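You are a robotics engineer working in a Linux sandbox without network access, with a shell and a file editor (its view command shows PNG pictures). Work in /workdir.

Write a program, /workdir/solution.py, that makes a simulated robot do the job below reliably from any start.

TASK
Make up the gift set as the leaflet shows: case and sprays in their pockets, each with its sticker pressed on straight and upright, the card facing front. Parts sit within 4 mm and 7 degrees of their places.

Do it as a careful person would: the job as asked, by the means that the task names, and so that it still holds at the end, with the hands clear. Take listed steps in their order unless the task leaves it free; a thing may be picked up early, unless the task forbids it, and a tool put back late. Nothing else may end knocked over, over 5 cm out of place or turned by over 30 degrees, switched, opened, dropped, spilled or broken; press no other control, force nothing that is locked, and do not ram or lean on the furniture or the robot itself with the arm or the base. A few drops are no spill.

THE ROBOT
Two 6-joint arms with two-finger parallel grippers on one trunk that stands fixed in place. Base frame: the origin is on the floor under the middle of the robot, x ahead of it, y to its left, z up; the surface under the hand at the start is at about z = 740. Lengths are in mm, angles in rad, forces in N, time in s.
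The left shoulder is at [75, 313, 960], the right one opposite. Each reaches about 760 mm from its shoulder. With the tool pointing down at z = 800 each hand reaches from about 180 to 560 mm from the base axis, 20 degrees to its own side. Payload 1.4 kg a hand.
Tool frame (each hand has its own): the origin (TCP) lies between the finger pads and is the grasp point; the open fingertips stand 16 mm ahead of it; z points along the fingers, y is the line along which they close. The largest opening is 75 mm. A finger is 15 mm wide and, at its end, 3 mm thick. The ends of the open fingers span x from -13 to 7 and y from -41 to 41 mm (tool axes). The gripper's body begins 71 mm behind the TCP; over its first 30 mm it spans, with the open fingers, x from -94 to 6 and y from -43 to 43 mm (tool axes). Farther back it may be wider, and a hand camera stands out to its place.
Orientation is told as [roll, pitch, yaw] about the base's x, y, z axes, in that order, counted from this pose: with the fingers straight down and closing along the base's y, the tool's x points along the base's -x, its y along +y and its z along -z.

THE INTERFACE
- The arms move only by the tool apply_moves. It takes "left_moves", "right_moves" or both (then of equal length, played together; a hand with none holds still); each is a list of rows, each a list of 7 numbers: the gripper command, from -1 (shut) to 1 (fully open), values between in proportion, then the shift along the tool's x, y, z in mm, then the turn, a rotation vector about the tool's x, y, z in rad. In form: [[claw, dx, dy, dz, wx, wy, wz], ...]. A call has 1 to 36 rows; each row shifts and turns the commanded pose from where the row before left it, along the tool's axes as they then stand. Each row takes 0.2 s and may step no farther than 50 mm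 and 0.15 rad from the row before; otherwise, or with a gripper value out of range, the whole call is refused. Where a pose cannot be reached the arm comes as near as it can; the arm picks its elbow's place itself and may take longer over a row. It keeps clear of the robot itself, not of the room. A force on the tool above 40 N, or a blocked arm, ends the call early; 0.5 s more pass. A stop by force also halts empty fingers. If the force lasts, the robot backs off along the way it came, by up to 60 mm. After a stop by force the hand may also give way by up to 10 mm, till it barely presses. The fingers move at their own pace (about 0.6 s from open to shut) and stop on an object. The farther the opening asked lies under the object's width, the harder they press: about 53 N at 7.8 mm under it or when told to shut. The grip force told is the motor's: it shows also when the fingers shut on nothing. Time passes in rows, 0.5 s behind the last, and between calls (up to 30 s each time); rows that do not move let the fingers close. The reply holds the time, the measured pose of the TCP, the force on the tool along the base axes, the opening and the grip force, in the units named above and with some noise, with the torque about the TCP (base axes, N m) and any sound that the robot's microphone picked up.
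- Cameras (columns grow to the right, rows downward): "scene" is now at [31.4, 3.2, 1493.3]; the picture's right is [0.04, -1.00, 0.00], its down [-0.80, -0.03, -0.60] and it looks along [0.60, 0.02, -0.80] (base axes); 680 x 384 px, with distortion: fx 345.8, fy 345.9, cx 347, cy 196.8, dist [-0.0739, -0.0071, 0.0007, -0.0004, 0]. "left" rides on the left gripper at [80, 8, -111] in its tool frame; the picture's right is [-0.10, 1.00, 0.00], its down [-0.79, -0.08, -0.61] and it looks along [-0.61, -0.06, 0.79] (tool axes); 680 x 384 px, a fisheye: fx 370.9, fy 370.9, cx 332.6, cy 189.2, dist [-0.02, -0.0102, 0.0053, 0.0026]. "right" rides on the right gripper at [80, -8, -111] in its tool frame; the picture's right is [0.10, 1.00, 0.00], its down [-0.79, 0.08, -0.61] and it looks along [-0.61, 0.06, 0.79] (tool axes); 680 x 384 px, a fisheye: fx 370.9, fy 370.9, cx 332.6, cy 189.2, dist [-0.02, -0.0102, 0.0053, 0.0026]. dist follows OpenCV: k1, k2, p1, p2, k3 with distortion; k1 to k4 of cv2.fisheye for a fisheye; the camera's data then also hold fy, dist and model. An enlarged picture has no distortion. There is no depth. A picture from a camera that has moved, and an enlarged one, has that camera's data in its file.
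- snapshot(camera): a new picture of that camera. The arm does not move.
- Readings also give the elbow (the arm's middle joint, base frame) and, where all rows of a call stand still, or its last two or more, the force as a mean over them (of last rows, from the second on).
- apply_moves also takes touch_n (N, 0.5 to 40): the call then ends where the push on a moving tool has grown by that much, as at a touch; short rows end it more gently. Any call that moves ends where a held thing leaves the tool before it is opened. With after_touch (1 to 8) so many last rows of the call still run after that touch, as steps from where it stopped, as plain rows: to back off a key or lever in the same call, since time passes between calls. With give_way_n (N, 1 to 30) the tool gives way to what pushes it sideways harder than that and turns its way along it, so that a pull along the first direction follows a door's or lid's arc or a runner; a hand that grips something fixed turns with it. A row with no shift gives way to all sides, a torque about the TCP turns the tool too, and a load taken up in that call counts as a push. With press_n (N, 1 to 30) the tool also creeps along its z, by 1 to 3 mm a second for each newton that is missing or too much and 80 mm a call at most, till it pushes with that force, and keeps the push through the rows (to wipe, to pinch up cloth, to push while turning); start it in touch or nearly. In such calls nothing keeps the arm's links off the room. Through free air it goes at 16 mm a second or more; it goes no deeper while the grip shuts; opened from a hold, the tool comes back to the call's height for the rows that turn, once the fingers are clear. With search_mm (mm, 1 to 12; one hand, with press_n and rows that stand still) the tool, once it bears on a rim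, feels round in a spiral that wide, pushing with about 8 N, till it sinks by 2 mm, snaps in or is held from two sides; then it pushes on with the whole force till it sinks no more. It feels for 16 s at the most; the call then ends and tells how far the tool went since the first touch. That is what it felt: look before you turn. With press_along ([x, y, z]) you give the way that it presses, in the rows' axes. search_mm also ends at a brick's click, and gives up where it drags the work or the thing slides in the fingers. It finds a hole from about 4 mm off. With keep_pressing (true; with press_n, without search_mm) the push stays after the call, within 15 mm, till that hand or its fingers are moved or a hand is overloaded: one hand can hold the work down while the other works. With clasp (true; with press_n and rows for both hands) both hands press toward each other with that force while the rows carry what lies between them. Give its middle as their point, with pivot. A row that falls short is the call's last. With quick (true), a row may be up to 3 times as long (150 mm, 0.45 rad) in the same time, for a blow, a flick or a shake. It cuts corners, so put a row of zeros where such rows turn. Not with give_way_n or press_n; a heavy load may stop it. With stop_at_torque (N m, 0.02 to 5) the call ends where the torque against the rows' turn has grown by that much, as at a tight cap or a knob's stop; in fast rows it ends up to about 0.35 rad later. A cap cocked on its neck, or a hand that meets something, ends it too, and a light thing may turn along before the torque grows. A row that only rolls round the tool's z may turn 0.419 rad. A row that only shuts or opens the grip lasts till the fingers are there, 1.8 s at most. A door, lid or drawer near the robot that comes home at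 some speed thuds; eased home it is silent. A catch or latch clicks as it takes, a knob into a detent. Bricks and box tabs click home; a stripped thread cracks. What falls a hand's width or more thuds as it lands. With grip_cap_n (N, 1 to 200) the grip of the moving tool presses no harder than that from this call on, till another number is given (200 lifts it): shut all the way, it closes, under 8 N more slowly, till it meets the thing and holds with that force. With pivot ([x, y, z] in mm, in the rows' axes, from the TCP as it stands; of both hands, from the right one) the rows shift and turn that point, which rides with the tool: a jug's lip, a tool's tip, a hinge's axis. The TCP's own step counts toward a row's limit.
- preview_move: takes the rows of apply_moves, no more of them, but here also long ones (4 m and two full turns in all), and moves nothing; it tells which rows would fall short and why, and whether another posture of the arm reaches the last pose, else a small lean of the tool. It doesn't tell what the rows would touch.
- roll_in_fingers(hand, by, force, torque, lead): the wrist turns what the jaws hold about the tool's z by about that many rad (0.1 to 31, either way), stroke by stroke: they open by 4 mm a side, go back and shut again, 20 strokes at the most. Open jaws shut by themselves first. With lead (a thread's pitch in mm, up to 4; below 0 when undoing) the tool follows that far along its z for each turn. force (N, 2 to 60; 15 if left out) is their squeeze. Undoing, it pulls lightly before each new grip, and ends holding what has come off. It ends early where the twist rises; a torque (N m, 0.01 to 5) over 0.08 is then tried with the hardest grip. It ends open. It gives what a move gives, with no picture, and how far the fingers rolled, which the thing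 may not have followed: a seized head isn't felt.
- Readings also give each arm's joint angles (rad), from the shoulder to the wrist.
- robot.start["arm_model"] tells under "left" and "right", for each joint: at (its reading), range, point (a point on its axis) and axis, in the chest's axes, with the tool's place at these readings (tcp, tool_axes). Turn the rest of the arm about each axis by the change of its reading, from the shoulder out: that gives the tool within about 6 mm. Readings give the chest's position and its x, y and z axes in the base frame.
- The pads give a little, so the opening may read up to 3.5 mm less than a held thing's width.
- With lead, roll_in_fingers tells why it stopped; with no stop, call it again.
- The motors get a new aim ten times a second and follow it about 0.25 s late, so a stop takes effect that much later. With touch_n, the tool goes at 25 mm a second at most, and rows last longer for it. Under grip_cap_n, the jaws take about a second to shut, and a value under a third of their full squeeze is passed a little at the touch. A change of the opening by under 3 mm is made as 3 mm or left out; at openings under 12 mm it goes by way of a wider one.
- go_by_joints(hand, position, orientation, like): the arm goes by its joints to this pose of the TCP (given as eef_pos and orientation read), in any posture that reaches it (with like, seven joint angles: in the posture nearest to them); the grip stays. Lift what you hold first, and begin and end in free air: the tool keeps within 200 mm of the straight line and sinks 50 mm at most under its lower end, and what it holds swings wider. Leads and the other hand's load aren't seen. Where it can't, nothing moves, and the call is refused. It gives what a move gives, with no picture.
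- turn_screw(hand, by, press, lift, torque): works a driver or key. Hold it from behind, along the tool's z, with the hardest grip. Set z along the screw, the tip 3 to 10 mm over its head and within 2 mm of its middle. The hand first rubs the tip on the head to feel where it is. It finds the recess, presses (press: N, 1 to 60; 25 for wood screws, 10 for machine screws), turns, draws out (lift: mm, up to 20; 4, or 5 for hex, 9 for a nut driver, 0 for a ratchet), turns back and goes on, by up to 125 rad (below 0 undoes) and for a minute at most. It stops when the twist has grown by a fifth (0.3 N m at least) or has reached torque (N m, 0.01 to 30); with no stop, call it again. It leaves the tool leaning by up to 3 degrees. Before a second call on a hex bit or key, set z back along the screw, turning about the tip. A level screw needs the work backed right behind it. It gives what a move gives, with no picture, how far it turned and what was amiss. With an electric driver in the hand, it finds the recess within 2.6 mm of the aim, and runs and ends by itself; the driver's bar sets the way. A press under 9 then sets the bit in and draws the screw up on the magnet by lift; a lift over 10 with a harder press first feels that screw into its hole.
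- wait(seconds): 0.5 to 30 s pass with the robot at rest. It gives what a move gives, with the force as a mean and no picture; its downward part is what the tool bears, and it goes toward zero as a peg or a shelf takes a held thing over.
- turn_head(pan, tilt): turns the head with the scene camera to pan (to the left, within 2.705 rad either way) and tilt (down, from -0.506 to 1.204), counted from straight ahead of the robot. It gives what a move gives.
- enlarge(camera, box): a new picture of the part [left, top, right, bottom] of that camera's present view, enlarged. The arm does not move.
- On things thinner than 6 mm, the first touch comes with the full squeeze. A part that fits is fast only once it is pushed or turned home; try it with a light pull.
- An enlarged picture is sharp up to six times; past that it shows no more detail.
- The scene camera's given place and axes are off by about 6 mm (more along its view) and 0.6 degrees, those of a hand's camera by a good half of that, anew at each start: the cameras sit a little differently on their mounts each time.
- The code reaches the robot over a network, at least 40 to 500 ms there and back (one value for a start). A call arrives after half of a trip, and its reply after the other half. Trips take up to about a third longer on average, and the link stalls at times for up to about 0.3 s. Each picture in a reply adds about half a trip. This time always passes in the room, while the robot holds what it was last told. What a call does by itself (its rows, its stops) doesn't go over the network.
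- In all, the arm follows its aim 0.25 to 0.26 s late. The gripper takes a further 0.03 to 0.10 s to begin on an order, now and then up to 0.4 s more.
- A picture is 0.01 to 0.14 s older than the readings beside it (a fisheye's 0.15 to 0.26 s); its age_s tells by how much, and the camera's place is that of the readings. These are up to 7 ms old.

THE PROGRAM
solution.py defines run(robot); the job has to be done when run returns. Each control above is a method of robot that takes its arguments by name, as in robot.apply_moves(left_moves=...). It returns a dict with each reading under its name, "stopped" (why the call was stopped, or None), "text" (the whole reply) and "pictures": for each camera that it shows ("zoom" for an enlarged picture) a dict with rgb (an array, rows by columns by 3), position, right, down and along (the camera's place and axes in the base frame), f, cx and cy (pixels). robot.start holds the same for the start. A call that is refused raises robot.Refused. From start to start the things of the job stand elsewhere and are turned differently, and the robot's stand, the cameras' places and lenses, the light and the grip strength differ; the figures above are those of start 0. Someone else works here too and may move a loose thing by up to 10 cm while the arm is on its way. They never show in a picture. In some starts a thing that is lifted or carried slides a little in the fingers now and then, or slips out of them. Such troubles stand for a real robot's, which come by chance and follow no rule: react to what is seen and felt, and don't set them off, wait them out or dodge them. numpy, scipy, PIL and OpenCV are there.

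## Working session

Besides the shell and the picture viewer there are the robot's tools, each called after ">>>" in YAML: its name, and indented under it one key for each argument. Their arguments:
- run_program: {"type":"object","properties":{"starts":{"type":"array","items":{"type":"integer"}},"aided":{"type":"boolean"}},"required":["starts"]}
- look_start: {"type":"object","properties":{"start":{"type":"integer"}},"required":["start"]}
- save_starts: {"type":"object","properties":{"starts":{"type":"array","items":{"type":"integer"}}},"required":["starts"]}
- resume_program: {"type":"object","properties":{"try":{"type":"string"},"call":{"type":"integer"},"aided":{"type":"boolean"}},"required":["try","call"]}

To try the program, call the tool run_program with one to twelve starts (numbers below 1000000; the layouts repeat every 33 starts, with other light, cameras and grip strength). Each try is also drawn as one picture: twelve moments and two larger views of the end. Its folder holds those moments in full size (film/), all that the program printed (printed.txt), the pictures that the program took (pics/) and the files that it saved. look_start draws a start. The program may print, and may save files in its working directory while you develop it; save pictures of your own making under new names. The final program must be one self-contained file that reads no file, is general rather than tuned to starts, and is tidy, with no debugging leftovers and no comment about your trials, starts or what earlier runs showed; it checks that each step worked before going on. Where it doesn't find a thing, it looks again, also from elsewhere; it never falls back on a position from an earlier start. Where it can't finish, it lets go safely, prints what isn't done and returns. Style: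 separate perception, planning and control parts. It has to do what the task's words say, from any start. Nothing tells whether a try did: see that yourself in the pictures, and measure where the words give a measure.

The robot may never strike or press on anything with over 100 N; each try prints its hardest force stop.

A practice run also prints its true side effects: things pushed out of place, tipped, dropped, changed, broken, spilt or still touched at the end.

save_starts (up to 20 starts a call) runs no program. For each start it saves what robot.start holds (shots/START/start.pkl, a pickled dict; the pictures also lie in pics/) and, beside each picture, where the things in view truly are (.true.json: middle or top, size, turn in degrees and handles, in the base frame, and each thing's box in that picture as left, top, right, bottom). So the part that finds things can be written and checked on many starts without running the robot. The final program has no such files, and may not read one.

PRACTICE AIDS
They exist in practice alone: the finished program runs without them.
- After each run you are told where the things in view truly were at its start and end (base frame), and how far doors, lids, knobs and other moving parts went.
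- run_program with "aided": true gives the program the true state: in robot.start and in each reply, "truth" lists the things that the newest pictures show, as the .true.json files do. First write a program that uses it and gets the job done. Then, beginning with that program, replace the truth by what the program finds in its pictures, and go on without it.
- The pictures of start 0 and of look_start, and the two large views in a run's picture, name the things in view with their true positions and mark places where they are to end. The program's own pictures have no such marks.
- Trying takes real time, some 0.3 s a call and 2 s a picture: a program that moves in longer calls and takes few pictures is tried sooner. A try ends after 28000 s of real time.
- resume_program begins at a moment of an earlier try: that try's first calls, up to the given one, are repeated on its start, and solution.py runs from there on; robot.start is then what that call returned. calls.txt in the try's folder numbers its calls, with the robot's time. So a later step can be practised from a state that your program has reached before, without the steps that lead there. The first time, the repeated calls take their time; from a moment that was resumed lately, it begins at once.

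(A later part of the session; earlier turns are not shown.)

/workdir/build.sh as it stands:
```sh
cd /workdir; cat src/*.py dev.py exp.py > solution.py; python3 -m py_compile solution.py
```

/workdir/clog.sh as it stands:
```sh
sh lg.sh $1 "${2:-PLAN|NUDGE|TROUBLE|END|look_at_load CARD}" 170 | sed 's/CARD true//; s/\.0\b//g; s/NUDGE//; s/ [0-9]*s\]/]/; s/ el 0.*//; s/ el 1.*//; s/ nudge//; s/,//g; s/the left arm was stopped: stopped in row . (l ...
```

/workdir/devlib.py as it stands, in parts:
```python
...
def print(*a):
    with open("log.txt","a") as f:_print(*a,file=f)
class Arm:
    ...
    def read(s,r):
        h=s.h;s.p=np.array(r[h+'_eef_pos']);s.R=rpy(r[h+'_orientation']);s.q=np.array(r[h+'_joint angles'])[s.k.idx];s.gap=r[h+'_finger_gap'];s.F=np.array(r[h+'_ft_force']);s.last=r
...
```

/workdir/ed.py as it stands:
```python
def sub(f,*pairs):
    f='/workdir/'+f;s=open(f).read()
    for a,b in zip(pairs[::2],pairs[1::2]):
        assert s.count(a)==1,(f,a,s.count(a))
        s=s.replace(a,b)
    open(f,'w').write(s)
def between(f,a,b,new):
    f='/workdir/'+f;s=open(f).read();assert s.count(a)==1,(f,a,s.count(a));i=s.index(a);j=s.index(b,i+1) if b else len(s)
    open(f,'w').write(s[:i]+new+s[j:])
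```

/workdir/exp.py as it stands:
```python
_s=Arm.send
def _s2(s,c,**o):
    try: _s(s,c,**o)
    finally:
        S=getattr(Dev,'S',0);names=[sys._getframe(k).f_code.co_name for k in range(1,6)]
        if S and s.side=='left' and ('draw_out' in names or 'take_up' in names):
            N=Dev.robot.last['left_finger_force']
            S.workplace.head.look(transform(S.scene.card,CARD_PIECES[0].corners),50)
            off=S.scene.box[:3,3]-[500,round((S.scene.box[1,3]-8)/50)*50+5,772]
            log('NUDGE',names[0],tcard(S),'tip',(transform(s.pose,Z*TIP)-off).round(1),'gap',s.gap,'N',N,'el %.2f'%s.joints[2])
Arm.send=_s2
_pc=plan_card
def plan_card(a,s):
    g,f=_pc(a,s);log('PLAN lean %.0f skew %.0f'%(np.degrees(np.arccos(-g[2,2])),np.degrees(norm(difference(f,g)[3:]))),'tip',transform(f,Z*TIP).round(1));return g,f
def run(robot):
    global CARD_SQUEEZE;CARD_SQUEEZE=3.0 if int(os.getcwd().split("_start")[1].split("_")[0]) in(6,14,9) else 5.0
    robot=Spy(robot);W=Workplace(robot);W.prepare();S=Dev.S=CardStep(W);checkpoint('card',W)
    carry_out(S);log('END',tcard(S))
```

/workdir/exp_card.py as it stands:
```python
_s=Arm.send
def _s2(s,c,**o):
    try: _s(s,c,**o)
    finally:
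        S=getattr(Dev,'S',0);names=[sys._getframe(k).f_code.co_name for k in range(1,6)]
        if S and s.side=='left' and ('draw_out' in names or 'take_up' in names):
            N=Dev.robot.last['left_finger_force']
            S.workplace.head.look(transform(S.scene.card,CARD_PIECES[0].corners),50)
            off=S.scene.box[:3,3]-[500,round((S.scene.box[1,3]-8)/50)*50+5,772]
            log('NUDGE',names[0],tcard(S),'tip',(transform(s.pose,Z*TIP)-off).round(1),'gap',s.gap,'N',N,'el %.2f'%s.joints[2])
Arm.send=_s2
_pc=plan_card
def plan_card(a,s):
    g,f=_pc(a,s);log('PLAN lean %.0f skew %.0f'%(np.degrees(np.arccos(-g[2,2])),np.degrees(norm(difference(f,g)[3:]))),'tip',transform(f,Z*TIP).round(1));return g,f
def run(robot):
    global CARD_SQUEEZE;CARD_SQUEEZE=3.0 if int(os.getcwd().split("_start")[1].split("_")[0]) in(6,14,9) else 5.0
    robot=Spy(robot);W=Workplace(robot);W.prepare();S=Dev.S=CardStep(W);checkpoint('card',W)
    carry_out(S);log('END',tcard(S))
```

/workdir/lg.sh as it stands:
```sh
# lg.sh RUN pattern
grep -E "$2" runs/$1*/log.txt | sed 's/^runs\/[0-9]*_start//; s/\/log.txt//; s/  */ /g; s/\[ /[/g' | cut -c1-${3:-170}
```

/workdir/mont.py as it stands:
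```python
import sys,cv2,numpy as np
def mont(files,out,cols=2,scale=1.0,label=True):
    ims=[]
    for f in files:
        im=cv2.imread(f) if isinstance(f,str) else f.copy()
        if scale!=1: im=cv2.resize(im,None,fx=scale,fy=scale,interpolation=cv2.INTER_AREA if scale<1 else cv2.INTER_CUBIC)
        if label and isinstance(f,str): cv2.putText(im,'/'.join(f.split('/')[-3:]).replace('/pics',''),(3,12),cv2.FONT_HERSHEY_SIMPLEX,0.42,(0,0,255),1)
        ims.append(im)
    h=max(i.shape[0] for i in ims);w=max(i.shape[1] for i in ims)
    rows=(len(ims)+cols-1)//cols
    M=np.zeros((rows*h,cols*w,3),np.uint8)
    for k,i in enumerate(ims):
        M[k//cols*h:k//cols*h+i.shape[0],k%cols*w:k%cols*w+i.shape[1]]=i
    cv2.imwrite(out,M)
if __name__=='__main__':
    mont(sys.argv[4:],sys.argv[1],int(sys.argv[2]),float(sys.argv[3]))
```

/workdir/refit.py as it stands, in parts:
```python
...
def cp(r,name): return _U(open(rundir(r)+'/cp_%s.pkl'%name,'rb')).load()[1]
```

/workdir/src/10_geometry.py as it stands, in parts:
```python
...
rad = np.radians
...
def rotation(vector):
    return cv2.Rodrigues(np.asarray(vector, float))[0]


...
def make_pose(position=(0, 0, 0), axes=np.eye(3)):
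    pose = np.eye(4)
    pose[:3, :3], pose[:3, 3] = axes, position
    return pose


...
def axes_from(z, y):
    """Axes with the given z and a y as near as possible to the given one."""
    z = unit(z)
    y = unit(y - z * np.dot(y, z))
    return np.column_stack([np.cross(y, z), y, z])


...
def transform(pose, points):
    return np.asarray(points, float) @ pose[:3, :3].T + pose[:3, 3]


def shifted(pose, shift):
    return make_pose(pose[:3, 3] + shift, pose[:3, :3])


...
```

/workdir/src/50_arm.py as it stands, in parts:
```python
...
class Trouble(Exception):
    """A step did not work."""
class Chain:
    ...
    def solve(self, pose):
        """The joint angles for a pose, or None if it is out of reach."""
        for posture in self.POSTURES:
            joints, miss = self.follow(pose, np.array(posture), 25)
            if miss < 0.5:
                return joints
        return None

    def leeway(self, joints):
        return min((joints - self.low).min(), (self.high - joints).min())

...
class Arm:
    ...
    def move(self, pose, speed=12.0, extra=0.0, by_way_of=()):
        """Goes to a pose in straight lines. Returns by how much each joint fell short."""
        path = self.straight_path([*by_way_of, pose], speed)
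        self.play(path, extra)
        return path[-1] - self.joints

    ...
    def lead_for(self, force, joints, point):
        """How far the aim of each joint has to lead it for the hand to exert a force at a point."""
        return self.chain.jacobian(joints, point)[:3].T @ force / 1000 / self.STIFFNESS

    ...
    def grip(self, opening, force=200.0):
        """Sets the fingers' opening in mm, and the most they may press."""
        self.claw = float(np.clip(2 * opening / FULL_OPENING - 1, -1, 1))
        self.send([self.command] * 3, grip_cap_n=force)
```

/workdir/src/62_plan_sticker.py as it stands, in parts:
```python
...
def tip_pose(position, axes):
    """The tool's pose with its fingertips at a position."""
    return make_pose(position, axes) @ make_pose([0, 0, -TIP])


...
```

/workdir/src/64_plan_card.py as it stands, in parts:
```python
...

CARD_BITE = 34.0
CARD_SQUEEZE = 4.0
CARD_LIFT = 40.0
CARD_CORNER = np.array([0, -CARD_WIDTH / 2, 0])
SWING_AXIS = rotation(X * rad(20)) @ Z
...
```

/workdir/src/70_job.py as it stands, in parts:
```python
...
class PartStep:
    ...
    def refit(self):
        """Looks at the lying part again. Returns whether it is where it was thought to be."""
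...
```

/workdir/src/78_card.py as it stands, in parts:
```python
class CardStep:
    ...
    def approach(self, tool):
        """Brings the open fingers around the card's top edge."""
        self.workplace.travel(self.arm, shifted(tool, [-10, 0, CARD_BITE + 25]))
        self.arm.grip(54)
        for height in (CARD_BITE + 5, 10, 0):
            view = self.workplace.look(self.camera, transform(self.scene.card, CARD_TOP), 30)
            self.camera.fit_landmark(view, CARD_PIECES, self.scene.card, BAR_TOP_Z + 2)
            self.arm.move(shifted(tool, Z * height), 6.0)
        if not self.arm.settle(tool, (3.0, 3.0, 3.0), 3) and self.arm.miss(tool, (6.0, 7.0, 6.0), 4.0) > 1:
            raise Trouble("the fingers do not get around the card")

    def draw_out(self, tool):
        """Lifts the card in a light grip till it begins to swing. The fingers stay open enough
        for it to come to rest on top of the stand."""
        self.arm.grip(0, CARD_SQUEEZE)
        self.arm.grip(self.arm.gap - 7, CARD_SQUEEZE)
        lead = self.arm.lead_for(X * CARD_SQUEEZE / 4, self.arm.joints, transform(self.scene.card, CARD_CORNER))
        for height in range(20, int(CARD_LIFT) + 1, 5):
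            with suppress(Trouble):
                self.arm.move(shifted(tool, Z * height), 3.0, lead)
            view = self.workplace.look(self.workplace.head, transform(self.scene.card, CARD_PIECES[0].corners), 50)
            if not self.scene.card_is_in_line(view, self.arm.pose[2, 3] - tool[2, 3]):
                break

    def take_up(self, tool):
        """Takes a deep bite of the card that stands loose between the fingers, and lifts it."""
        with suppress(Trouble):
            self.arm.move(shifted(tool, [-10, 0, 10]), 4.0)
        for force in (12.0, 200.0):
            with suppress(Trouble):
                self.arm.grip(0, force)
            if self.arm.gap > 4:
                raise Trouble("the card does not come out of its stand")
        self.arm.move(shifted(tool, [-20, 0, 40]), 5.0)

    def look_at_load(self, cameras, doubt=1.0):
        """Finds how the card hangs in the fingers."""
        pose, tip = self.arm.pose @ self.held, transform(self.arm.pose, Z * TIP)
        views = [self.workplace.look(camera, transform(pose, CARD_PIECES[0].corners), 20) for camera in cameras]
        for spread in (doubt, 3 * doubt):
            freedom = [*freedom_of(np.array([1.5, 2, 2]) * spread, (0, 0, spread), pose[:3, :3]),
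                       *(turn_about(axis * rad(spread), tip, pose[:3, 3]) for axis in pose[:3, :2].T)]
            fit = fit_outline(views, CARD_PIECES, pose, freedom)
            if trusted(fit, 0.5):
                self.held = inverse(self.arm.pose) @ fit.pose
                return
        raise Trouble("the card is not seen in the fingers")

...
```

```bash
cd /workdir && cat ed.py && python3 - <<'E'
from ed import *
sub('src/64_plan_card.py','CARD_BITE = 34.0\nCARD_SQUEEZE = 4.0','CARD_BITE = 50.0\nCARD_SQUEEZE = 5.0')
between('src/78_card.py','    def draw_out(self, tool):','    def look_at_load(self, cameras','''    def draw_out(self, tool):
        """Lifts the card in a light grip till it comes free and the fingers close on it."""
        self.arm.grip(0, CARD_SQUEEZE)
        askew = self.arm.gap
        lead = self.arm.lead_for(X * CARD_SQUEEZE / 4, self.arm.joints, transform(self.scene.card, CARD_CORNER))
        for height in (24, 30, 36, 42):
            with suppress(Trouble):
                self.arm.move(shifted(tool, Z * height), 4.0, lead)
            with suppress(Trouble):
                self.arm.grip(0, CARD_SQUEEZE)
            if self.arm.gap < 0.55 * askew:
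                return
        raise Trouble("the card does not come out of its stand")

    def take_up(self, tool):
        """Grips the card that has come free firmly, and lifts it."""
        for force in (12.0, 200.0):
            with suppress(Trouble):
                self.arm.grip(0, force)
        self.arm.move(shifted(self.arm.pose, [-15, 0, 20]), 5.0)

''')
sub('src/78_card.py','self.arm.grip(54)','self.arm.grip(66)')
sub('exp_card.py','3.0 if int(os.getcwd().split("_start")[1].split("_")[0]) in(6,14,9) else 5.0','8.0 if int(os.getcwd().split("_start")[1].split("_")[0]) in(6,14,9) else 5.0')
E
sed -n 38,62p src/78_card.py; cp exp_card.py exp.py; sh build.sh
```

```text
def sub(f,*pairs):
    f='/workdir/'+f;s=open(f).read()
    for a,b in zip(pairs[::2],pairs[1::2]):
        assert s.count(a)==1,(f,a,s.count(a))
        s=s.replace(a,b)
    open(f,'w').write(s)
def between(f,a,b,new):
    f='/workdir/'+f;s=open(f).read();assert s.count(a)==1,(f,a,s.count(a));i=s.index(a);j=s.index(b,i+1) if b else len(s)
    open(f,'w').write(s[:i]+new+s[j:])
        self.look_at_load([self.workplace.head], 3.0)

    def approach(self, tool):
        """Brings the open fingers around the card's top edge."""
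        self.workplace.travel(self.arm, shifted(tool, [-10, 0, CARD_BITE + 25]))
        self.arm.grip(66)
        for height in (CARD_BITE + 5, 10, 0):
            view = self.workplace.look(self.camera, transform(self.scene.card, CARD_TOP), 30)
            self.camera.fit_landmark(view, CARD_PIECES, self.scene.card, BAR_TOP_Z + 2)
            self.arm.move(shifted(tool, Z * height), 6.0)
        if not self.arm.settle(tool, (3.0, 3.0, 3.0), 3) and self.arm.miss(tool, (6.0, 7.0, 6.0), 4.0) > 1:
            raise Trouble("the fingers do not get around the card")

    def draw_out(self, tool):
        """Lifts the card in a light grip till it comes free and the fingers close on it."""
        self.arm.grip(0, CARD_SQUEEZE)
        askew = self.arm.gap
        lead = self.arm.lead_for(X * CARD_SQUEEZE / 4, self.arm.joints, transform(self.scene.card, CARD_CORNER))
        for height in (24, 30, 36, 42):
            with suppress(Trouble):
                self.arm.move(shifted(tool, Z * height), 4.0, lead)
            with suppress(Trouble):
                self.arm.grip(0, CARD_SQUEEZE)
            if self.arm.gap < 0.55 * askew:
                return
```

>>> run_program:
  starts: [5,6,9,10,13,14]
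  aided: true

```text
start 5: the program ran to its end; ended at 135 s after 94 calls; force stops 0; side effects: none; picture: runs/058_start5/film.png
truly, at the start (base frame, mm): yellow mask case middle [490.0, 142.0, 759.0], turned -88.0 degrees; pink pocket spray middle [503.0, 337.0, 765.0], turned 28.0 degrees; blue pocket spray middle [496.0, 219.0, 765.0], turned -86.0 degrees; navy sticker middle [556.0, -310.0, 814.0], turned -90.0 degrees; green sticker middle [543.0, -370.0, 814.0], turned -90.0 degrees; orange sticker middle [543.0, -250.0, 814.0], turned -90.0 degrees; yellow greeting card middle [628.0, 240.0, 811.0], turned -90.0 degrees; pen pot middle [-15.0, 580.0, 799.0], turned 180.0 degrees; sticker peel block middle [572.0, -310.0, 781.0], turned -90.0 degrees
truly, at the end (base frame, mm): yellow mask case middle [490.0, 142.0, 759.0], turned -88.0 degrees; pink pocket spray middle [503.0, 337.0, 765.0], turned 28.0 degrees; blue pocket spray middle [496.0, 219.0, 765.0], turned -86.0 degrees; navy sticker middle [556.0, -310.0, 814.0], turned -90.0 degrees; green sticker middle [543.0, -370.0, 814.0], turned -90.0 degrees; orange sticker middle [543.0, -250.0, 814.0], turned -90.0 degrees; yellow greeting card middle [564.0, -45.0, 814.0], turned -90.0 degrees; sticker peel block middle [572.0, -310.0, 781.0], turned -90.0 degrees; gift box middle [500.0, -45.0, 760.0], turned -90.0 degrees; gift set board middle [545.0, -45.0, 753.0], turned -90.0 degrees; pen pot middle [-15.0, 580.0, 799.0], turned 180.0 degrees; gift set leaflet middle [811.0, -62.0, 873.0], turned -89.0 degrees; marker pen middle [-70.0, 710.0, 759.0], turned -172.0 degrees

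start 6: the program ran to its end; ended at 120 s after 91 calls; force stops 0; side effects: none; picture: runs/058_start6/film.png
truly, at the start (base frame, mm): yellow mask case middle [490.0, 142.0, 759.0], turned -88.0 degrees; pink pocket spray middle [499.0, 297.0, 765.0], turned -95.0 degrees; blue pocket spray middle [496.0, 219.0, 765.0], turned -86.0 degrees; navy sticker middle [556.0, -310.0, 814.0], turned -90.0 degrees; green sticker middle [543.0, -370.0, 814.0], turned -90.0 degrees; orange sticker middle [543.0, -250.0, 814.0], turned -90.0 degrees; yellow greeting card middle [627.0, 240.0, 811.0], turned -90.0 degrees; gift box middle [500.0, -45.0, 760.0], turned -90.0 degrees; sticker peel block middle [572.0, -310.0, 781.0], turned -90.0 degrees; gift set board middle [545.0, -45.0, 753.0], turned -90.0 degrees
truly, at the end (base frame, mm): yellow mask case middle [490.0, 142.0, 759.0], turned -88.0 degrees; pink pocket spray middle [499.0, 297.0, 765.0], turned -95.0 degrees; blue pocket spray middle [496.0, 219.0, 765.0], turned -86.0 degrees; navy sticker middle [556.0, -310.0, 814.0], turned -90.0 degrees; green sticker middle [543.0, -370.0, 814.0], turned -90.0 degrees; orange sticker middle [543.0, -250.0, 814.0], turned -90.0 degrees; yellow greeting card middle [486.0, -41.0, 773.0], turned -90.0 degrees; gift box middle [500.0, -45.0, 760.0], turned -90.0 degrees; gift set board middle [545.0, -45.0, 753.0], turned -90.0 degrees; sticker peel block middle [572.0, -310.0, 781.0], turned -90.0 degrees; gift set leaflet middle [827.0, -71.0, 873.0], turned -88.0 degrees
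Gave up on 'the card in its slot': a pose is out of reach.

start 9: the program ran to its end; ended at 133 s after 100 calls; force stops 0; side effects: none; picture: runs/058_start9/film.png
truly, at the start (base frame, mm): yellow mask case middle [490.0, 192.0, 759.0], turned -88.0 degrees; pink pocket spray middle [499.0, 347.0, 765.0], turned -95.0 degrees; blue pocket spray middle [496.0, 269.0, 765.0], turned -86.0 degrees; navy sticker middle [556.0, -260.0, 814.0], turned -90.0 degrees; green sticker middle [543.0, -320.0, 814.0], turned -90.0 degrees; orange sticker middle [543.0, -200.0, 814.0], turned -90.0 degrees; yellow greeting card middle [628.0, 290.0, 811.0], turned -90.0 degrees; pen pot middle [-15.0, 630.0, 799.0], turned 180.0 degrees; sticker peel block middle [572.0, -260.0, 781.0], turned -90.0 degrees
truly, at the end (base frame, mm): yellow mask case middle [490.0, 192.0, 759.0], turned -88.0 degrees; pink pocket spray middle [500.0, 347.0, 765.0], turned -95.0 degrees; blue pocket spray middle [496.0, 269.0, 765.0], turned -86.0 degrees; navy sticker middle [556.0, -260.0, 814.0], turned -90.0 degrees; green sticker middle [543.0, -320.0, 814.0], turned -90.0 degrees; orange sticker middle [543.0, -200.0, 814.0], turned -90.0 degrees; yellow greeting card middle [563.0, 5.0, 814.0], turned -90.0 degrees; sticker peel block middle [572.0, -260.0, 781.0], turned -90.0 degrees; gift box middle [500.0, 5.0, 760.0], turned -90.0 degrees; gift set board middle [545.0, 5.0, 753.0], turned -90.0 degrees; pen pot middle [-15.0, 630.0, 799.0], turned 180.0 degrees

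start 10: the program ran to its end; ended at 169 s after 153 calls; force stops 0; side effects: none; picture: runs/058_start10/film.png
truly, at the start (base frame, mm): yellow mask case middle [490.0, 242.0, 759.0], turned -88.0 degrees; pink pocket spray middle [470.0, 401.0, 765.0], turned 97.0 degrees; blue pocket spray middle [496.0, 319.0, 765.0], turned -86.0 degrees; navy sticker middle [556.0, -210.0, 814.0], turned -90.0 degrees; green sticker middle [543.0, -270.0, 814.0], turned -90.0 degrees; orange sticker middle [543.0, -150.0, 814.0], turned -90.0 degrees; yellow greeting card middle [628.0, 340.0, 811.0], turned -90.0 degrees; pen pot middle [-15.0, 680.0, 799.0], turned 180.0 degrees; sticker peel block middle [572.0, -210.0, 781.0], turned -90.0 degrees
truly, at the end (base frame, mm): yellow mask case middle [490.0, 242.0, 759.0], turned -88.0 degrees; pink pocket spray middle [470.0, 401.0, 765.0], turned 97.0 degrees; blue pocket spray middle [496.0, 319.0, 765.0], turned -86.0 degrees; navy sticker middle [556.0, -210.0, 814.0], turned -90.0 degrees; green sticker middle [543.0, -270.0, 814.0], turned -90.0 degrees; orange sticker middle [543.0, -150.0, 814.0], turned -90.0 degrees; yellow greeting card middle [563.0, 53.0, 814.0], turned -90.0 degrees; sticker peel block middle [572.0, -210.0, 781.0], turned -90.0 degrees; gift box middle [500.0, 54.0, 760.0], turned -90.0 degrees; gift set board middle [545.0, 55.0, 753.0], turned -90.0 degrees; pen pot middle [-15.0, 680.0, 799.0], turned 180.0 degrees; gift set leaflet middle [811.0, 48.0, 873.0], turned -88.0 degrees

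start 13: the program ran to its end; ended at 163 s after 126 calls; force stops 0; side effects: none; picture: runs/058_start13/film.png
truly, at the start (base frame, mm): yellow mask case middle [490.0, 192.0, 759.0], turned -88.0 degrees; pink pocket spray middle [499.0, 347.0, 765.0], turned -95.0 degrees; blue pocket spray middle [496.0, 269.0, 765.0], turned -86.0 degrees; navy sticker middle [556.0, -260.0, 814.0], turned -90.0 degrees; green sticker middle [543.0, -320.0, 814.0], turned -90.0 degrees; orange sticker middle [543.0, -200.0, 814.0], turned -90.0 degrees; yellow greeting card middle [628.0, 290.0, 811.0], turned -90.0 degrees; pen pot middle [-15.0, 630.0, 799.0], turned 180.0 degrees; sticker peel block middle [572.0, -260.0, 781.0], turned -90.0 degrees
truly, at the end (base frame, mm): yellow mask case middle [490.0, 192.0, 759.0], turned -88.0 degrees; pink pocket spray middle [500.0, 347.0, 765.0], turned -95.0 degrees; blue pocket spray middle [496.0, 269.0, 765.0], turned -86.0 degrees; navy sticker middle [556.0, -260.0, 814.0], turned -90.0 degrees; green sticker middle [543.0, -320.0, 814.0], turned -90.0 degrees; orange sticker middle [543.0, -200.0, 814.0], turned -90.0 degrees; yellow greeting card middle [567.0, 6.0, 814.0], turned -90.0 degrees; sticker peel block middle [572.0, -260.0, 781.0], turned -90.0 degrees; gift box middle [500.0, 5.0, 760.0], turned -90.0 degrees; gift set board middle [545.0, 5.0, 753.0], turned -90.0 degrees; pen pot middle [-15.0, 630.0, 799.0], turned 180.0 degrees; gift set leaflet middle [815.0, -66.0, 873.0], turned -93.0 degrees

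start 14: the program ran to its end; ended at 131 s after 96 calls; force stops 0; side effects: none; picture: runs/058_start14/film.png
truly, at the start (base frame, mm): yellow mask case middle [490.0, 242.0, 759.0], turned -88.0 degrees; pink pocket spray middle [514.0, 420.0, 765.0], turned 20.0 degrees; blue pocket spray middle [496.0, 319.0, 765.0], turned -86.0 degrees; navy sticker middle [556.0, -210.0, 814.0], turned -90.0 degrees; green sticker middle [543.0, -270.0, 814.0], turned -90.0 degrees; orange sticker middle [543.0, -150.0, 814.0], turned -90.0 degrees; yellow greeting card middle [628.0, 340.0, 811.0], turned -90.0 degrees; pen pot middle [-15.0, 680.0, 799.0], turned 180.0 degrees; sticker peel block middle [572.0, -210.0, 781.0], turned -90.0 degrees
truly, at the end (base frame, mm): yellow mask case middle [490.0, 242.0, 759.0], turned -88.0 degrees; pink pocket spray middle [514.0, 420.0, 765.0], turned 20.0 degrees; blue pocket spray middle [496.0, 319.0, 765.0], turned -86.0 degrees; navy sticker middle [556.0, -210.0, 814.0], turned -90.0 degrees; green sticker middle [543.0, -270.0, 814.0], turned -90.0 degrees; orange sticker middle [543.0, -150.0, 814.0], turned -90.0 degrees; yellow greeting card middle [562.0, 54.0, 814.0], turned -90.0 degrees; sticker peel block middle [572.0, -210.0, 781.0], turned -90.0 degrees; gift box middle [500.0, 55.0, 760.0], turned -90.0 degrees; gift set board middle [545.0, 55.0, 753.0], turned -90.0 degrees; gift set leaflet middle [816.0, -6.0, 873.0], turned -87.0 degrees; pen pot middle [-15.0, 680.0, 799.0], turned 180.0 degrees
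```

```bash
cd /workdir && sh clog.sh 058 'PLAN|NUDGE|TROUBLE|END' | cut -c1-110; sh clog.sh 058 'look_at_load CARD' | awk -F: '!s[$1]++' | cut -c1-170
```

```text
10:[42] PLAN lean 31 skew 28 tip [12. 38.8 73. ]
10:[62]  grip  [628 338 812] yaw 0 tilt 2 tip [636.4 375.1 833.2] gap 26.2 N 5
10:[64]  play  [629 339 827] yaw 1 tilt 3 tip [638.4 376.1 850.4] gap 26.2 N 4.9
10:[66]  grip  [629 339 827] yaw 1 tilt 3 tip [638.4 376.1 850.5] gap 26.2 N 4.9
10:[68]  play  [629 339 827] yaw 1 tilt 3 tip [638.5 376.1 851.2] gap 26.2 N 4.4
10:[70]  grip  [629 339 827] yaw 1 tilt 3 tip [637.4 375.7 851.7] gap 26.2 N 4.3
10:[72]  play  [630 339 829] yaw 3 tilt 4 tip [638.8 376.3 853.3] gap 25.8 N 2.4
10:[74]  grip  [630 339 829] yaw 3 tilt 4 tip [638.7 376.2 853.1] gap 25.8 N 2.9
10:[75] TROUBLE the held thing left the tool
10:[76]  play  [678 353 817] yaw 29 tilt 17 tip [651.7 380.8 876.3] gap 1.9 N 0.1
10:[78]  grip  [678 353 817] yaw 30 tilt 17 tip [652.4 381.1 877.9] gap 0.3 N 59.9
10:[80]  grip  [678 353 817] yaw 30 tilt 17 tip [652.4 381.1 877.9] gap 0.3 N 60.4
10:[82]  grip  [678 353 817] yaw 30 tilt 17 tip [652.4 381.1 877.9] gap 0.3 N 60.2
10:[84]  play  [662 357 828] yaw 30 tilt 17 tip [637.1 381.6 891.1] gap 0.3 N 59.7
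10:[103] TROUBLE the card does not go into its slot
10:[118] TROUBLE the card does not go into its slot
10:[132] TROUBLE the card does not go into its slot
10:[153] END  [563 53 814] yaw 0 tilt 0
13:[42] PLAN lean 31 skew 22 tip [9.5 37.7 72.6]
13:[57]  grip  [627 290 811] yaw 0 tilt 3 tip [634.4 326.7 821.7] gap 19 N 3.6
13:[59]  play  [626 289 824] yaw 0 tilt 4 tip [632.1 326.6 837.3] gap 17.2 N 5.1
13:[61]  grip  [626 289 824] yaw 0 tilt 4 tip [632.5 326.7 838.9] gap 17.2 N 5.3
13:[62] TROUBLE the held thing left the tool
13:[63]  play  [661 302 828] yaw 22 tilt 9 tip [643.3 328.2 860. ] gap 1.4 N 4
13:[65]  grip  [661 302 828] yaw 22 tilt 9 tip [643.5 328.1 860.7] gap 1.4 N 4.5
13:[67]  grip  [661 303 828] yaw 22 tilt 9 tip [643.3 328.1 860.7] gap 0.5 N 49.9
13:[69]  grip  [661 303 828] yaw 22 tilt 9 tip [643.3 328.1 860.7] gap 0.5 N 49.9
13:[71]  play  [645 303 845] yaw 22 tilt 9 tip [628.3 328.7 879. ] gap 0.5 N 50.1
13:[90] TROUBLE the card does not go into its slot
13:[106] TROUBLE the card does not go into its slot
13:[126] END  [567 6 814] yaw 0 tilt 5
14:[42] PLAN lean 31 skew 28 tip [12. 38.8 73. ]
14:[60]  grip  [627 340 811] yaw 0 tilt 3 tip [635.1 374.3 822.5] gap 24.6 N 9.2
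14:[62]  play  [627 340 822] yaw 0 tilt 3 tip [633.7 376. 835. ] gap 24.1 N 6.5
14:[64]  grip  [627 340 822] yaw 0 tilt 3 tip [634. 376.1 835.9] gap 24.1 N 6.4
14:[65] TROUBLE the held thing left the tool
14:[66]  play  [644 354 824] yaw 27 tilt 21 tip [653.8 382.9 864.3] gap 8.7 N 14.3
14:[68]  grip  [645 354 824] yaw 28 tilt 21 tip [651.6 380.2 867.6] gap 7.5 N 7
14:[70]  grip  [651 358 828] yaw 28 tilt 15 tip [654.5 381.4 875.1] gap 6.1 N 8.3
14:[72]  grip  [646 353 829] yaw 29 tilt 7 tip [643.1 374.7 874.9] gap 2.6 N 55
14:[74]  play  [645 359 845] yaw 27 tilt 9 tip [628.7 373.8 893.6] gap 0.3 N 55.3
14:[96] END  [562 54 814] yaw 0 tilt 0
5:[42] PLAN lean 37 skew 20 tip [9.9 37.6 72.6]
5:[59]  grip  [628 240 811] yaw 0 tilt 2 tip [631.3 276.2 817.4] gap 16.6 N 5.9
5:[61]  play  [629 239 828] yaw 0 tilt 2 tip [632. 278.2 836.7] gap 16.6 N 5.7
5:[63]  grip  [629 239 828] yaw 0 tilt 2 tip [632. 278.2 836.7] gap 16.6 N 5.8
5:[64] TROUBLE the held thing left the tool
5:[65]  play  [660 246 811] yaw 19 tilt 8 tip [642.5 280.4 846.7] gap 1.1 N 15.2
5:[67]  grip  [661 246 810] yaw 19 tilt 7 tip [641.6 280.2 847.7] gap 0.4 N 54.2
5:[69]  grip  [661 246 810] yaw 19 tilt 7 tip [641.6 280.2 847.7] gap 0.4 N 54
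5:[71]  grip  [661 246 810] yaw 19 tilt 7 tip [641.6 280.2 847.6] gap 0.4 N 54.5
5:[73]  play  [649 251 827] yaw 18 tilt 9 tip [629. 281.6 865.1] gap 0.4 N 54.6
5:[94] END  [564 -45 814] yaw 0 tilt 1
6:[44] PLAN lean 49 skew 26 tip [16.8 39.7 73.3]
6:[62]  grip  [627 240 811] yaw 0 tilt 3 tip [638.8 275.2 818.9] gap 21.1 N 8.5
6:[64]  play  [627 239 817] yaw 0 tilt 4 tip [639.6 278.1 828.1] gap 20.7 N 7.3
6:[66]  grip  [627 239 818] yaw 0 tilt 4 tip [639.6 278.1 828.2] gap 20.7 N 7
6:[68]  play  [627 239 824] yaw 0 tilt 3 tip [640.5 278.1 835.1] gap 20.7 N 6.3
6:[70]  grip  [628 239 824] yaw 0 tilt 3 tip [640.7 278.1 836.2] gap 20.7 N 6.3
6:[72]  play  [628 239 830] yaw 0 tilt 4 tip [639.1 277.7 841. ] gap 20.7 N 6.6
6:[74]  grip  [628 239 830] yaw 0 tilt 4 tip [639.1 277.7 841. ] gap 20.7 N 7
6:[75] TROUBLE the held thing left the tool
6:[76]  play  [667 249 808] yaw 25 tilt 10 tip [648.5 280.1 857.4] gap 0.7 N 49.6
6:[78]  grip  [667 249 808] yaw 25 tilt 10 tip [648.7 280.2 857.6] gap 0.4 N 50.2
6:[80]  grip  [667 249 808] yaw 25 tilt 10 tip [649. 280.2 858.1] gap 0.4 N 49.8
6:[82]  grip  [667 249 808] yaw 25 tilt 10 tip [649. 280.2 858.1] gap 0.4 N 50
6:[84]  play  [658 256 826] yaw 25 tilt 11 tip [637. 282.3 874.8] gap 0.4 N 49.9
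6:[90] TROUBLE a pose is out of reach
6:[90] TROUBLE a pose is out of reach
6:[91] TROUBLE a pose is out of reach
6:[91] END  [486 -41 773] yaw 0 tilt 90
9:[42] PLAN lean 34 skew 26 tip [11.9 38.6 72.9]
9:[59]  grip  [627 290 811] yaw 0 tilt 4 tip [632.5 326.5 817. ] gap 22.4 N 5
9:[61]  play  [626 288 824] yaw 0 tilt 4 tip [631.4 328.4 832.3] gap 20 N 6.4
9:[63]  grip  [626 288 824] yaw 0 tilt 4 tip [631.3 328.5 833. ] gap 20 N 7.1
9:[65]  play  [627 289 830] yaw 1 tilt 4 tip [631. 329. 839.6] gap 20.2 N 7.8
9:[67]  grip  [627 289 830] yaw 1 tilt 4 tip [631. 329. 839.7] gap 20.2 N 8.3
9:[68] TROUBLE the held thing left the tool
9:[69]  play  [670 310 809] yaw 25 tilt 10 tip [647.3 333.2 861.3] gap 1.1 N 10.9
9:[71]  grip  [671 310 809] yaw 25 tilt 10 tip [647.7 333.3 861.8] gap 1.1 N 10.6
9:[73]  grip  [671 310 809] yaw 25 tilt 10 tip [647.7 333.3 861.8] gap 1.1 N 10.8
9:[75]  grip  [671 310 809] yaw 25 tilt 10 tip [648.3 333.3 863.2] gap 1.1 N 10.2
9:[77]  play  [654 316 827] yaw 25 tilt 11 tip [632.2 334.4 882. ] gap 1.1 N 10.6
9:[100] END  [563 5 814] yaw 0 tilt 0
10:[85] look_at_load  [662 356 828] yaw 30 tilt 17 bel [644.5 351.4 846.1] [12.8 -12.3 26.8] tip in card [16.4 38.9 95.7]
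13:[72] look_at_load  [645 303 845] yaw 22 tilt 9 bel [642.7 303.3 845.9] [-0.1 -9.7 21.9] tip in card [1.8 28.8 94.3]
14:[75] look_at_load  [645 359 845] yaw 27 tilt 9 bel [644. 358.9 846.2] [-3.1 -8.7 27.8] tip in card [0.7 17.8 109.9]
5:[74] look_at_load  [649 251 827] yaw 18 tilt 9 bel [646.6 252.5 827.7] [-0.6 -9.4 18.8] tip in card [-1.1 32.8 99.5]
6:[85] look_at_load  [658 256 826] yaw 25 tilt 11 bel [658.2 255.2 825.8] [0. -11.1 24.6] tip in card [1.7 33.6 110.5]
9:[78] look_at_load  [654 316 827] yaw 25 tilt 11 bel [652.8 317.2 826.2] [0.3 -11.1 25.3] tip in card [-0.3 24.7 117.8]
```

```bash
cd /workdir && for s in 10 13 6; do echo "== $s"; sh clog.sh 058_start$s 'look_at_load CARD|TROUBLE' | cut -c1-150; done; grep -E " l (approach|settle)" runs/058_start10/moves.txt | head -6 | cut -c1-130;  grep -E " l (insert|lift|settle)" runs/058_start13/moves.txt | tail -22 | cut -c1-130
```

```text
== 10
[75] TROUBLE the held thing left the tool
[85] look_at_load  [662 356 828] yaw 30 tilt 17 bel [644.5 351.4 846.1] [12.8 -12.3 26.8] tip in card [16.4 38.9 95.7]
[90] look_at_load  [577 47 840] yaw 0 tilt 3 bel [563. 48. 855.9] [0.8 0.6 -0. ] tip in card [16.3 45.9 98. ]
[93] look_at_load  [579 53 835] yaw 0 tilt 2 bel [566.3 53.6 849.1] [-1.4 0.5 -0.2] tip in card [13.6 45. 100.5]
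[96] look_at_load  [579 52 834] yaw 0 tilt 1 bel [567.8 52.8 845.9] [-0.6 -0.3 0.1] tip in card [11.2 45.9 102.1]
[103] TROUBLE the card does not go into its slot
[107] look_at_load  [574 58 848] yaw 0 tilt 2 bel [568.1 58.2 853.4] [-0.4 0.8 -0.4] tip in card [4.5 43. 108.7]
[110] look_at_load  [566 52 836] yaw 0 tilt 2 bel [565.9 51.7 835.3] [1.1 0.7 0.3] tip in card [0.2 46.7 114.6]
[113] look_at_load  [565 58 835] yaw 0 tilt 0 bel [565.9 58.4 833.4] [-0.1 -0.1 -0.9] tip in card [-2.2 44.8 116. ]
[118] TROUBLE the card does not go into its slot
[122] look_at_load  [562 57 859] yaw 1 tilt 1 bel [563. 56.8 857.8] [0.6 0.3 0.2] tip in card [-2.2 44. 116.3]
[125] look_at_load  [562 56 844] yaw 0 tilt 1 bel [562.4 56. 842.4] [0.2 -0. -0.4] tip in card [-1.9 44.3 115.6]
[128] look_at_load  [562 55 837] yaw 1 tilt 1 bel [562.4 54.5 835.3] [0.2 0.6 0.1] tip in card [-2.2 45.8 115.9]
[132] TROUBLE the card does not go into its slot
[136] look_at_load  [562 57 862] yaw 0 tilt 1 bel [562.5 57.1 860.4] [0.3 -0.3 -0.3] tip in card [-2. 44.5 115.6]
[139] look_at_load  [561 52 846] yaw 0 tilt 1 bel [561.8 52.3 843.6] [0. 0.7 -0.5] tip in card [-2.2 46.7 116.4]
[142] look_at_load  [563 57 839] yaw 1 tilt 0 bel [563.8 56.5 837.2] [0.1 -0. -0. ] tip in card [-2.3 45.3 116.3]
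== 13
[62] TROUBLE the held thing left the tool
[72] look_at_load  [645 303 845] yaw 22 tilt 9 bel [642.7 303.3 845.9] [-0.1 -9.7 21.9] tip in card [1.8 28.8 94.3]
[77] look_at_load  [564 5 854] yaw 0 tilt 2 bel [563.3 5.9 853.9] [1.1 1.2 0.1] tip in card [0.4 29.6 97.5]
[80] look_at_load  [565 8 842] yaw 1 tilt 1 bel [564.7 8.5 842.2] [0.3 0.2 0.6] tip in card [-1.5 28.7 96. ]
[83] look_at_load  [562 2 838] yaw 0 tilt 0 bel [561.8 2.8 838.2] [0.2 -0.2 -0. ] tip in card [-0.3 30.7 96. ]
[90] TROUBLE the card does not go into its slot
[94] look_at_load  [563 8 861] yaw 0 tilt 1 bel [562.8 9.1 860.5] [0.4 0. 0.3] tip in card [-0.4 28.3 96.8]
[97] look_at_load  [562 2 840] yaw 1 tilt 1 bel [561.6 3.1 839.7] [0.1 0.7 0.5] tip in card [-0.3 30.5 97.3]
[100] look_at_load  [564 8 837] yaw 0 tilt 0 bel [563.9 8.7 836.2] [0.1 -0.2 -0. ] tip in card [-1. 27.7 98. ]
[106] TROUBLE the card does not go into its slot
[110] look_at_load  [563 2 864] yaw 1 tilt 1 bel [562.8 3.2 864. ] [-0.2 0.3 0.5] tip in card [-0.1 29.2 97.5]
[113] look_at_load  [564 7 840] yaw 0 tilt 1 bel [563.1 7.9 839.9] [0.6 0.1 0.2] tip in card [-1.3 28.2 97.9]
[116] look_at_load  [562 3 838] yaw 1 tilt 1 bel [562. 3.4 837.6] [0.1 0.4 0.6] tip in card [-0.4 30.7 96.1]
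== 6
[75] TROUBLE the held thing left the tool
[85] look_at_load  [658 256 826] yaw 25 tilt 11 bel [658.2 255.2 825.8] [0. -11.1 24.6] tip in card [1.7 33.6 110.5]
[90] look_at_load  [554 -41 858] yaw 0 tilt 0 bel [554.3 -40.8 856.8] [0.2 -0.5 -0.6] tip in card [11.9 29.5 113.7]
[90] TROUBLE a pose is out of reach
[90] TROUBLE a pose is out of reach
[91] TROUBLE a pose is out of reach
52 l approach to [652.6 376.5 891.1] len 21.7 err [3.5 0.1 2.6] [ 0.4 -1.1 -0.3]deg F [-8.4 -4.  -1.7] gap 66.0
55 l approach to [652.6 376.5 846.1] len 46.9 err [-0.6  0.8 -4.3] [-0.2  0.3  0.2]deg F [5.3 1.7 0.8] gap 66.0
58 l approach to [652.6 376.5 836.1] len 4.7 err [-1.7 -1.  -5.6] [-0.2  0.6 -0.3]deg F [-7.  -2.8  0.7] gap 66.0
59 l settle to [652.6 376.5 836.1] len 5.9 err [-1.  -0.7 -4.9] [-0.1  0.2 -0.2]deg F [ 9.   4.5 -1.4] gap 66.0
60 l settle to [652.6 376.5 836.1] len 5.0 err [-0.3 -0.4  1. ] [-0.   0.  -0.2]deg F [-1.  -0.8 -1.6] gap 66.0
98 l settle to [590.8 104.3 889. ] len 9.2 err [ 0.8 -1.1  7.3] [-0.6 -1.  -0.3]deg F [-6.7  0.   2.9] gap 0.3
87 l settle to [562.8  42.6 885.4] len 3.1 err [-0.3  1.  -0. ] [0.2 0.4 0.1]deg F [ 1.1  0.3 -1.8] gap 0.5
88 l settle to [562.8  42.6 885.4] len 1.1 err [-0.6  1.   0.4] [ 0.  -0.1  0.1]deg F [-10.8   2.5  -1.5] gap 0.5
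89 l settle to [562.8  42.6 885.4] len 1.2 err [0.3 0.5 2.5] [-0.2 -0.3  0.1]deg F [-7.6  2.5 -0.6] gap 0.5
90 l insert to [562.8  42.6 874.4] len 13.5 err [ 0.  -0.2  4.4] [-0.4  0.1  0. ]deg F [-8.3  1.3  0.9] gap 0.5
91 l lift to [562.8  42.6 901.4] len 22.6 err [1.1 0.3 3.6] [-0.1 -0.3  0.1]deg F [ 3.9 -0.5 -2. ] gap 0.5
95 l insert to [562.8  40.3 894.1] len 16.2 err [-1.  -0.1 -4.7] [0.2 0.5 0.1]deg F [6.2 0.1 1.2] gap 0.5
98 l insert to [562.8  42.5 887.7] len 3.0 err [ 0.3  0.5 -1. ] [ 0.1  0.1 -0.1]deg F [12.8 -2.9 -0.4] gap 0.5
101 l insert to [562.2  39.6 887.4] len 3.5 err [-1.   0.1 -2.9] [ 0.1  0.1 -0.2]deg F [ 8.3 -2.  -0.7] gap 0.5
102 l settle to [562.2  39.6 887.4] len 3.1 err [ 1.1 -0.4  6.9] [-0.1 -0.4 -0.2]deg F [-7.5  2.  -1.9] gap 0.5
103 l settle to [562.2  39.6 887.4] len 7.0 err [-0.5  0.1 -3.6] [0.1 0.2 0. ]deg F [2.8 0.2 0. ] gap 0.5
104 l settle to [562.2  39.6 887.4] len 3.6 err [-1.1  0.2 -3.1] [0.1 0.3 0. ]deg F [-10.1   2.   -2.7] gap 0.5
105 l settle to [562.2  39.6 887.4] len 3.3 err [ 0.1 -0.1 -1.3] [ 0.  -0.1  0. ]deg F [-3.1 -1.   0.1] gap 0.5
106 l insert to [562.2  39.6 876.4] len 9.7 err [ 0.8 -1.4  3.7] [-0.6 -0.3 -0.1]deg F [ 6.6 -0.7  2.3] gap 0.5
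107 l lift to [562.2  39.6 903.4] len 23.3 err [-0.3  0.6  0.1] [ 0.3 -0.2  0.1]deg F [-0.4  0.1 -2. ] gap 0.5
111 l insert to [563.   41.1 894.9] len 19.0 err [-1.   1.1 -4.4] [0.4 0.6 0.1]deg F [ 8.6 -2.3  0. ] gap 0.5
114 l insert to [561.9  40.1 888.2] len 3.0 err [-0.   0.5 -2.1] [0.2 0.3 0.2]deg F [6.5 0.4 0.3] gap 0.5
117 l insert to [562.8  42.6 885.4] len 2.3 err [-0.2  0.2 -2.9] [ 0.1 -0.1  0. ]deg F [-10.3   1.4  -0.6] gap 0.5
118 l settle to [562.8  42.6 885.4] len 2.9 err [-1.7  0.5 -2.9] [0.1 0.4 0. ]deg F [-8.6  1.4 -1.2] gap 0.5
119 l settle to [562.8  42.6 885.4] len 3.4 err [-1.7  0.5 -2.9] [0.1 0.4 0. ]deg F [-15.6   2.   -1.7] gap 0.5
120 l settle to [562.8  42.6 885.4] len 3.4 err [0. 0. 1.] [ 0. -0.  0.]deg F [-10.2   1.5  -1.2] gap 0.5
121 l insert to [562.8  42.6 874.4] len 12.0 err [-1.4 -0.3 -1. ] [-0.2  0.2 -0. ]deg F [-1.1 -0.2  1.3] gap 0.5
122 l insert to [562.8  42.6 859.4] len 14.0 err [-0.7 -0.4  2.6] [-0.2  0.3 -0. ]deg F [ 5.5 -0.3  4.4] gap 0.5
```

```bash
cd /workdir && sed -n 70,135p src/60_plan.py; cat > t29.py <<'E'
exec(open('/workdir/refit.py').read())
W=cp('047_start10','orange');ch=W.left.chain
def tl(p,lean,skew=0):
    sq=tip_pose(p,axes_from(rotation(-X*rad(lean))@-Z,-X))
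    return make_pose(p)@make_pose([0,0,0],rotation(SWING_AXIS*rad(skew)))@make_pose(-np.array(p))@sq
def el(P):
    j=ch.solve(P);return '  -  ' if j is None else '%.2f%s'%(j[2],'*' if ch.leeway(j)<.08 else ' ')
for s in(-50,0,50):
  for ty in(25,45):
    print('s',s,'ty',ty,' | '.join('%d: %s %s'%(lean,el(tl([563,5+s+ty,850],lean)),el(tl([573,5+s+ty,890],lean))) for lean in(30,40,50,60,70)))
  print('   skew for el>.7:',[(lean,[k for k in range(8,50) if (lambda j:j is not None and j[2]>.7 and ch.leeway(j)>.06)(ch.solve(tl([634,290+s+42,835],lean,k)))][:1]) for lean in(20,30,40,50,60,70)])
E
python3 t29.py
```

```text
    def clearance(self, points, poses):
        """The least distance from the blocks that some points have at any of the poses."""
        least = np.inf
        for pose in poses:
            for frame, half in self.blocks:
                beyond = np.abs(transform(frame @ pose, points)) - half
                least = min(least, (norm(np.maximum(beyond, 0), axis=1) + np.minimum(beyond.max(1), 0)).min())
        return least


def strain(arm, poses):
    """A cost for being stretched or near a joint's stop at the worst of some poses."""
    worst = 0.0
    for pose in poses:
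        joints = arm.calibration.reach(pose)
        if joints is None or arm.chain.leeway(joints) < 0.05:
            return np.inf
        worst = max(worst, 3 * ramp(joints[2], 1.0, 0.4) ** 2 + 2 * ramp(arm.chain.leeway(joints), 0.2, 0.05))
    return worst


def plan_route(arm, goal, obstacles, load=np.empty((0, 3))):
    """Poses through which the arm can swing to a goal, with its hand and load clear of things."""
    points = np.vstack([hand_points(5 * round(arm.gap / 5)), load])
    begin = arm.pose
    room = min(14.0, obstacles.clearance(points, [begin, goal]) - 2)
    routes = [[]]
    for rise in (20, 45, 80, 130):
        for back in (0, -rise):
            above = [shifted(pose, [back, 0, rise]) for pose in (begin, goal)]
            routes += [above[:1], above[1:], above]
    routes += [[*route, rest_pose(arm)] for route in ([], [shifted(begin, [0, 0, 45])])]
    for route in routes:
        stops = [arm.joints] + [arm.calibration.reach(pose) for pose in route + [goal]]
        if all(joints is not None for joints in stops):
            way = (np.linspace(first, second, 2 + int(np.abs(second - first).max() / 0.05))
                   for first, second in zip(stops, stops[1:]))
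            if all(obstacles.clearance(points, [arm.calibration.pose(joints)]) >= room for leg in way for joints in leg):
                return route + [goal]
    raise Trouble(f"the {arm.side} hand has no clear way")


# ---------------------------------------------------------------------------
# Planning: how to grip a part, and where to take it
# ---------------------------------------------------------------------------

Transfer = namedtuple("Transfer", "grasp opening goal")
Transfer.__doc__ = """The tool's pose in the part's frame, the fingers' opening, and the pose to put the part in."""

HOVER = make_pose([20, 0, -85])
CLOSE_BY = make_pose([10, 0, -45])


def grasps(part):
    """Ways to grip a part by its sides with the fingertips above its pocket, each with a cost."""
    for flip in (0, np.pi):
        for pitch in (-20, -10, 0, 10, 15, 20, 25, 30, 35, 40, 45):
            axes = rotation(-Y * rad(pitch)) @ rotation(Z * flip) @ TOOL_DOWN
            lowest = (np.vstack(finger_sections(0, 1)) @ axes.T)[:, 2].min()
            height = part.depth + 3.5 - part.size[2] / 2 - lowest
            yield make_pose([part.balance - 10 * axes[0, 2], 0, height], axes), abs(pitch - 10) / 25


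def grasp_cost(arm, obstacles, tool, opening):
    """What it costs to come to a tool pose with the fingers open, or to leave it."""
s -50 ty 25 30: 0.48*   -   | 40: 0.79* 0.43  | 50: 0.96* 0.77* | 60:   -     -   | 70:   -     -  
s -50 ty 45 30: 0.61    -   | 40: 0.84  0.55  | 50: 0.99  0.81  | 60: 1.10* 0.97* | 70:   -     -  
   skew for el>.7: [(20, [21]), (30, [19]), (40, [19]), (50, [19]), (60, [20]), (70, [20])]
s 0 ty 25 30: 0.73    -   | 40: 0.90  0.64  | 50: 1.01  0.83  | 60: 1.10  0.97  | 70: 1.18* 1.09*
s 0 ty 45 30: 0.78    -   | 40: 0.92  0.68  | 50: 1.02  0.84  | 60: 1.09  0.95  | 70: 1.15  1.06 
   skew for el>.7: [(20, [24]), (30, [23]), (40, [23]), (50, [24]), (60, [24]), (70, [25])]
s 50 ty 25 30: 0.83  0.47  | 40: 0.94  0.70  | 50: 1.01  0.82  | 60: 1.05  0.91  | 70: 1.08  0.98 
s 50 ty 45 30: 0.85  0.52  | 40: 0.94  0.70  | 50: 0.99  0.80  | 60: 1.01  0.86  | 70: 1.02  0.90 
   skew for el>.7: [(20, [29]), (30, [28]), (40, [28]), (50, [29]), (60, [30]), (70, [31])]
```

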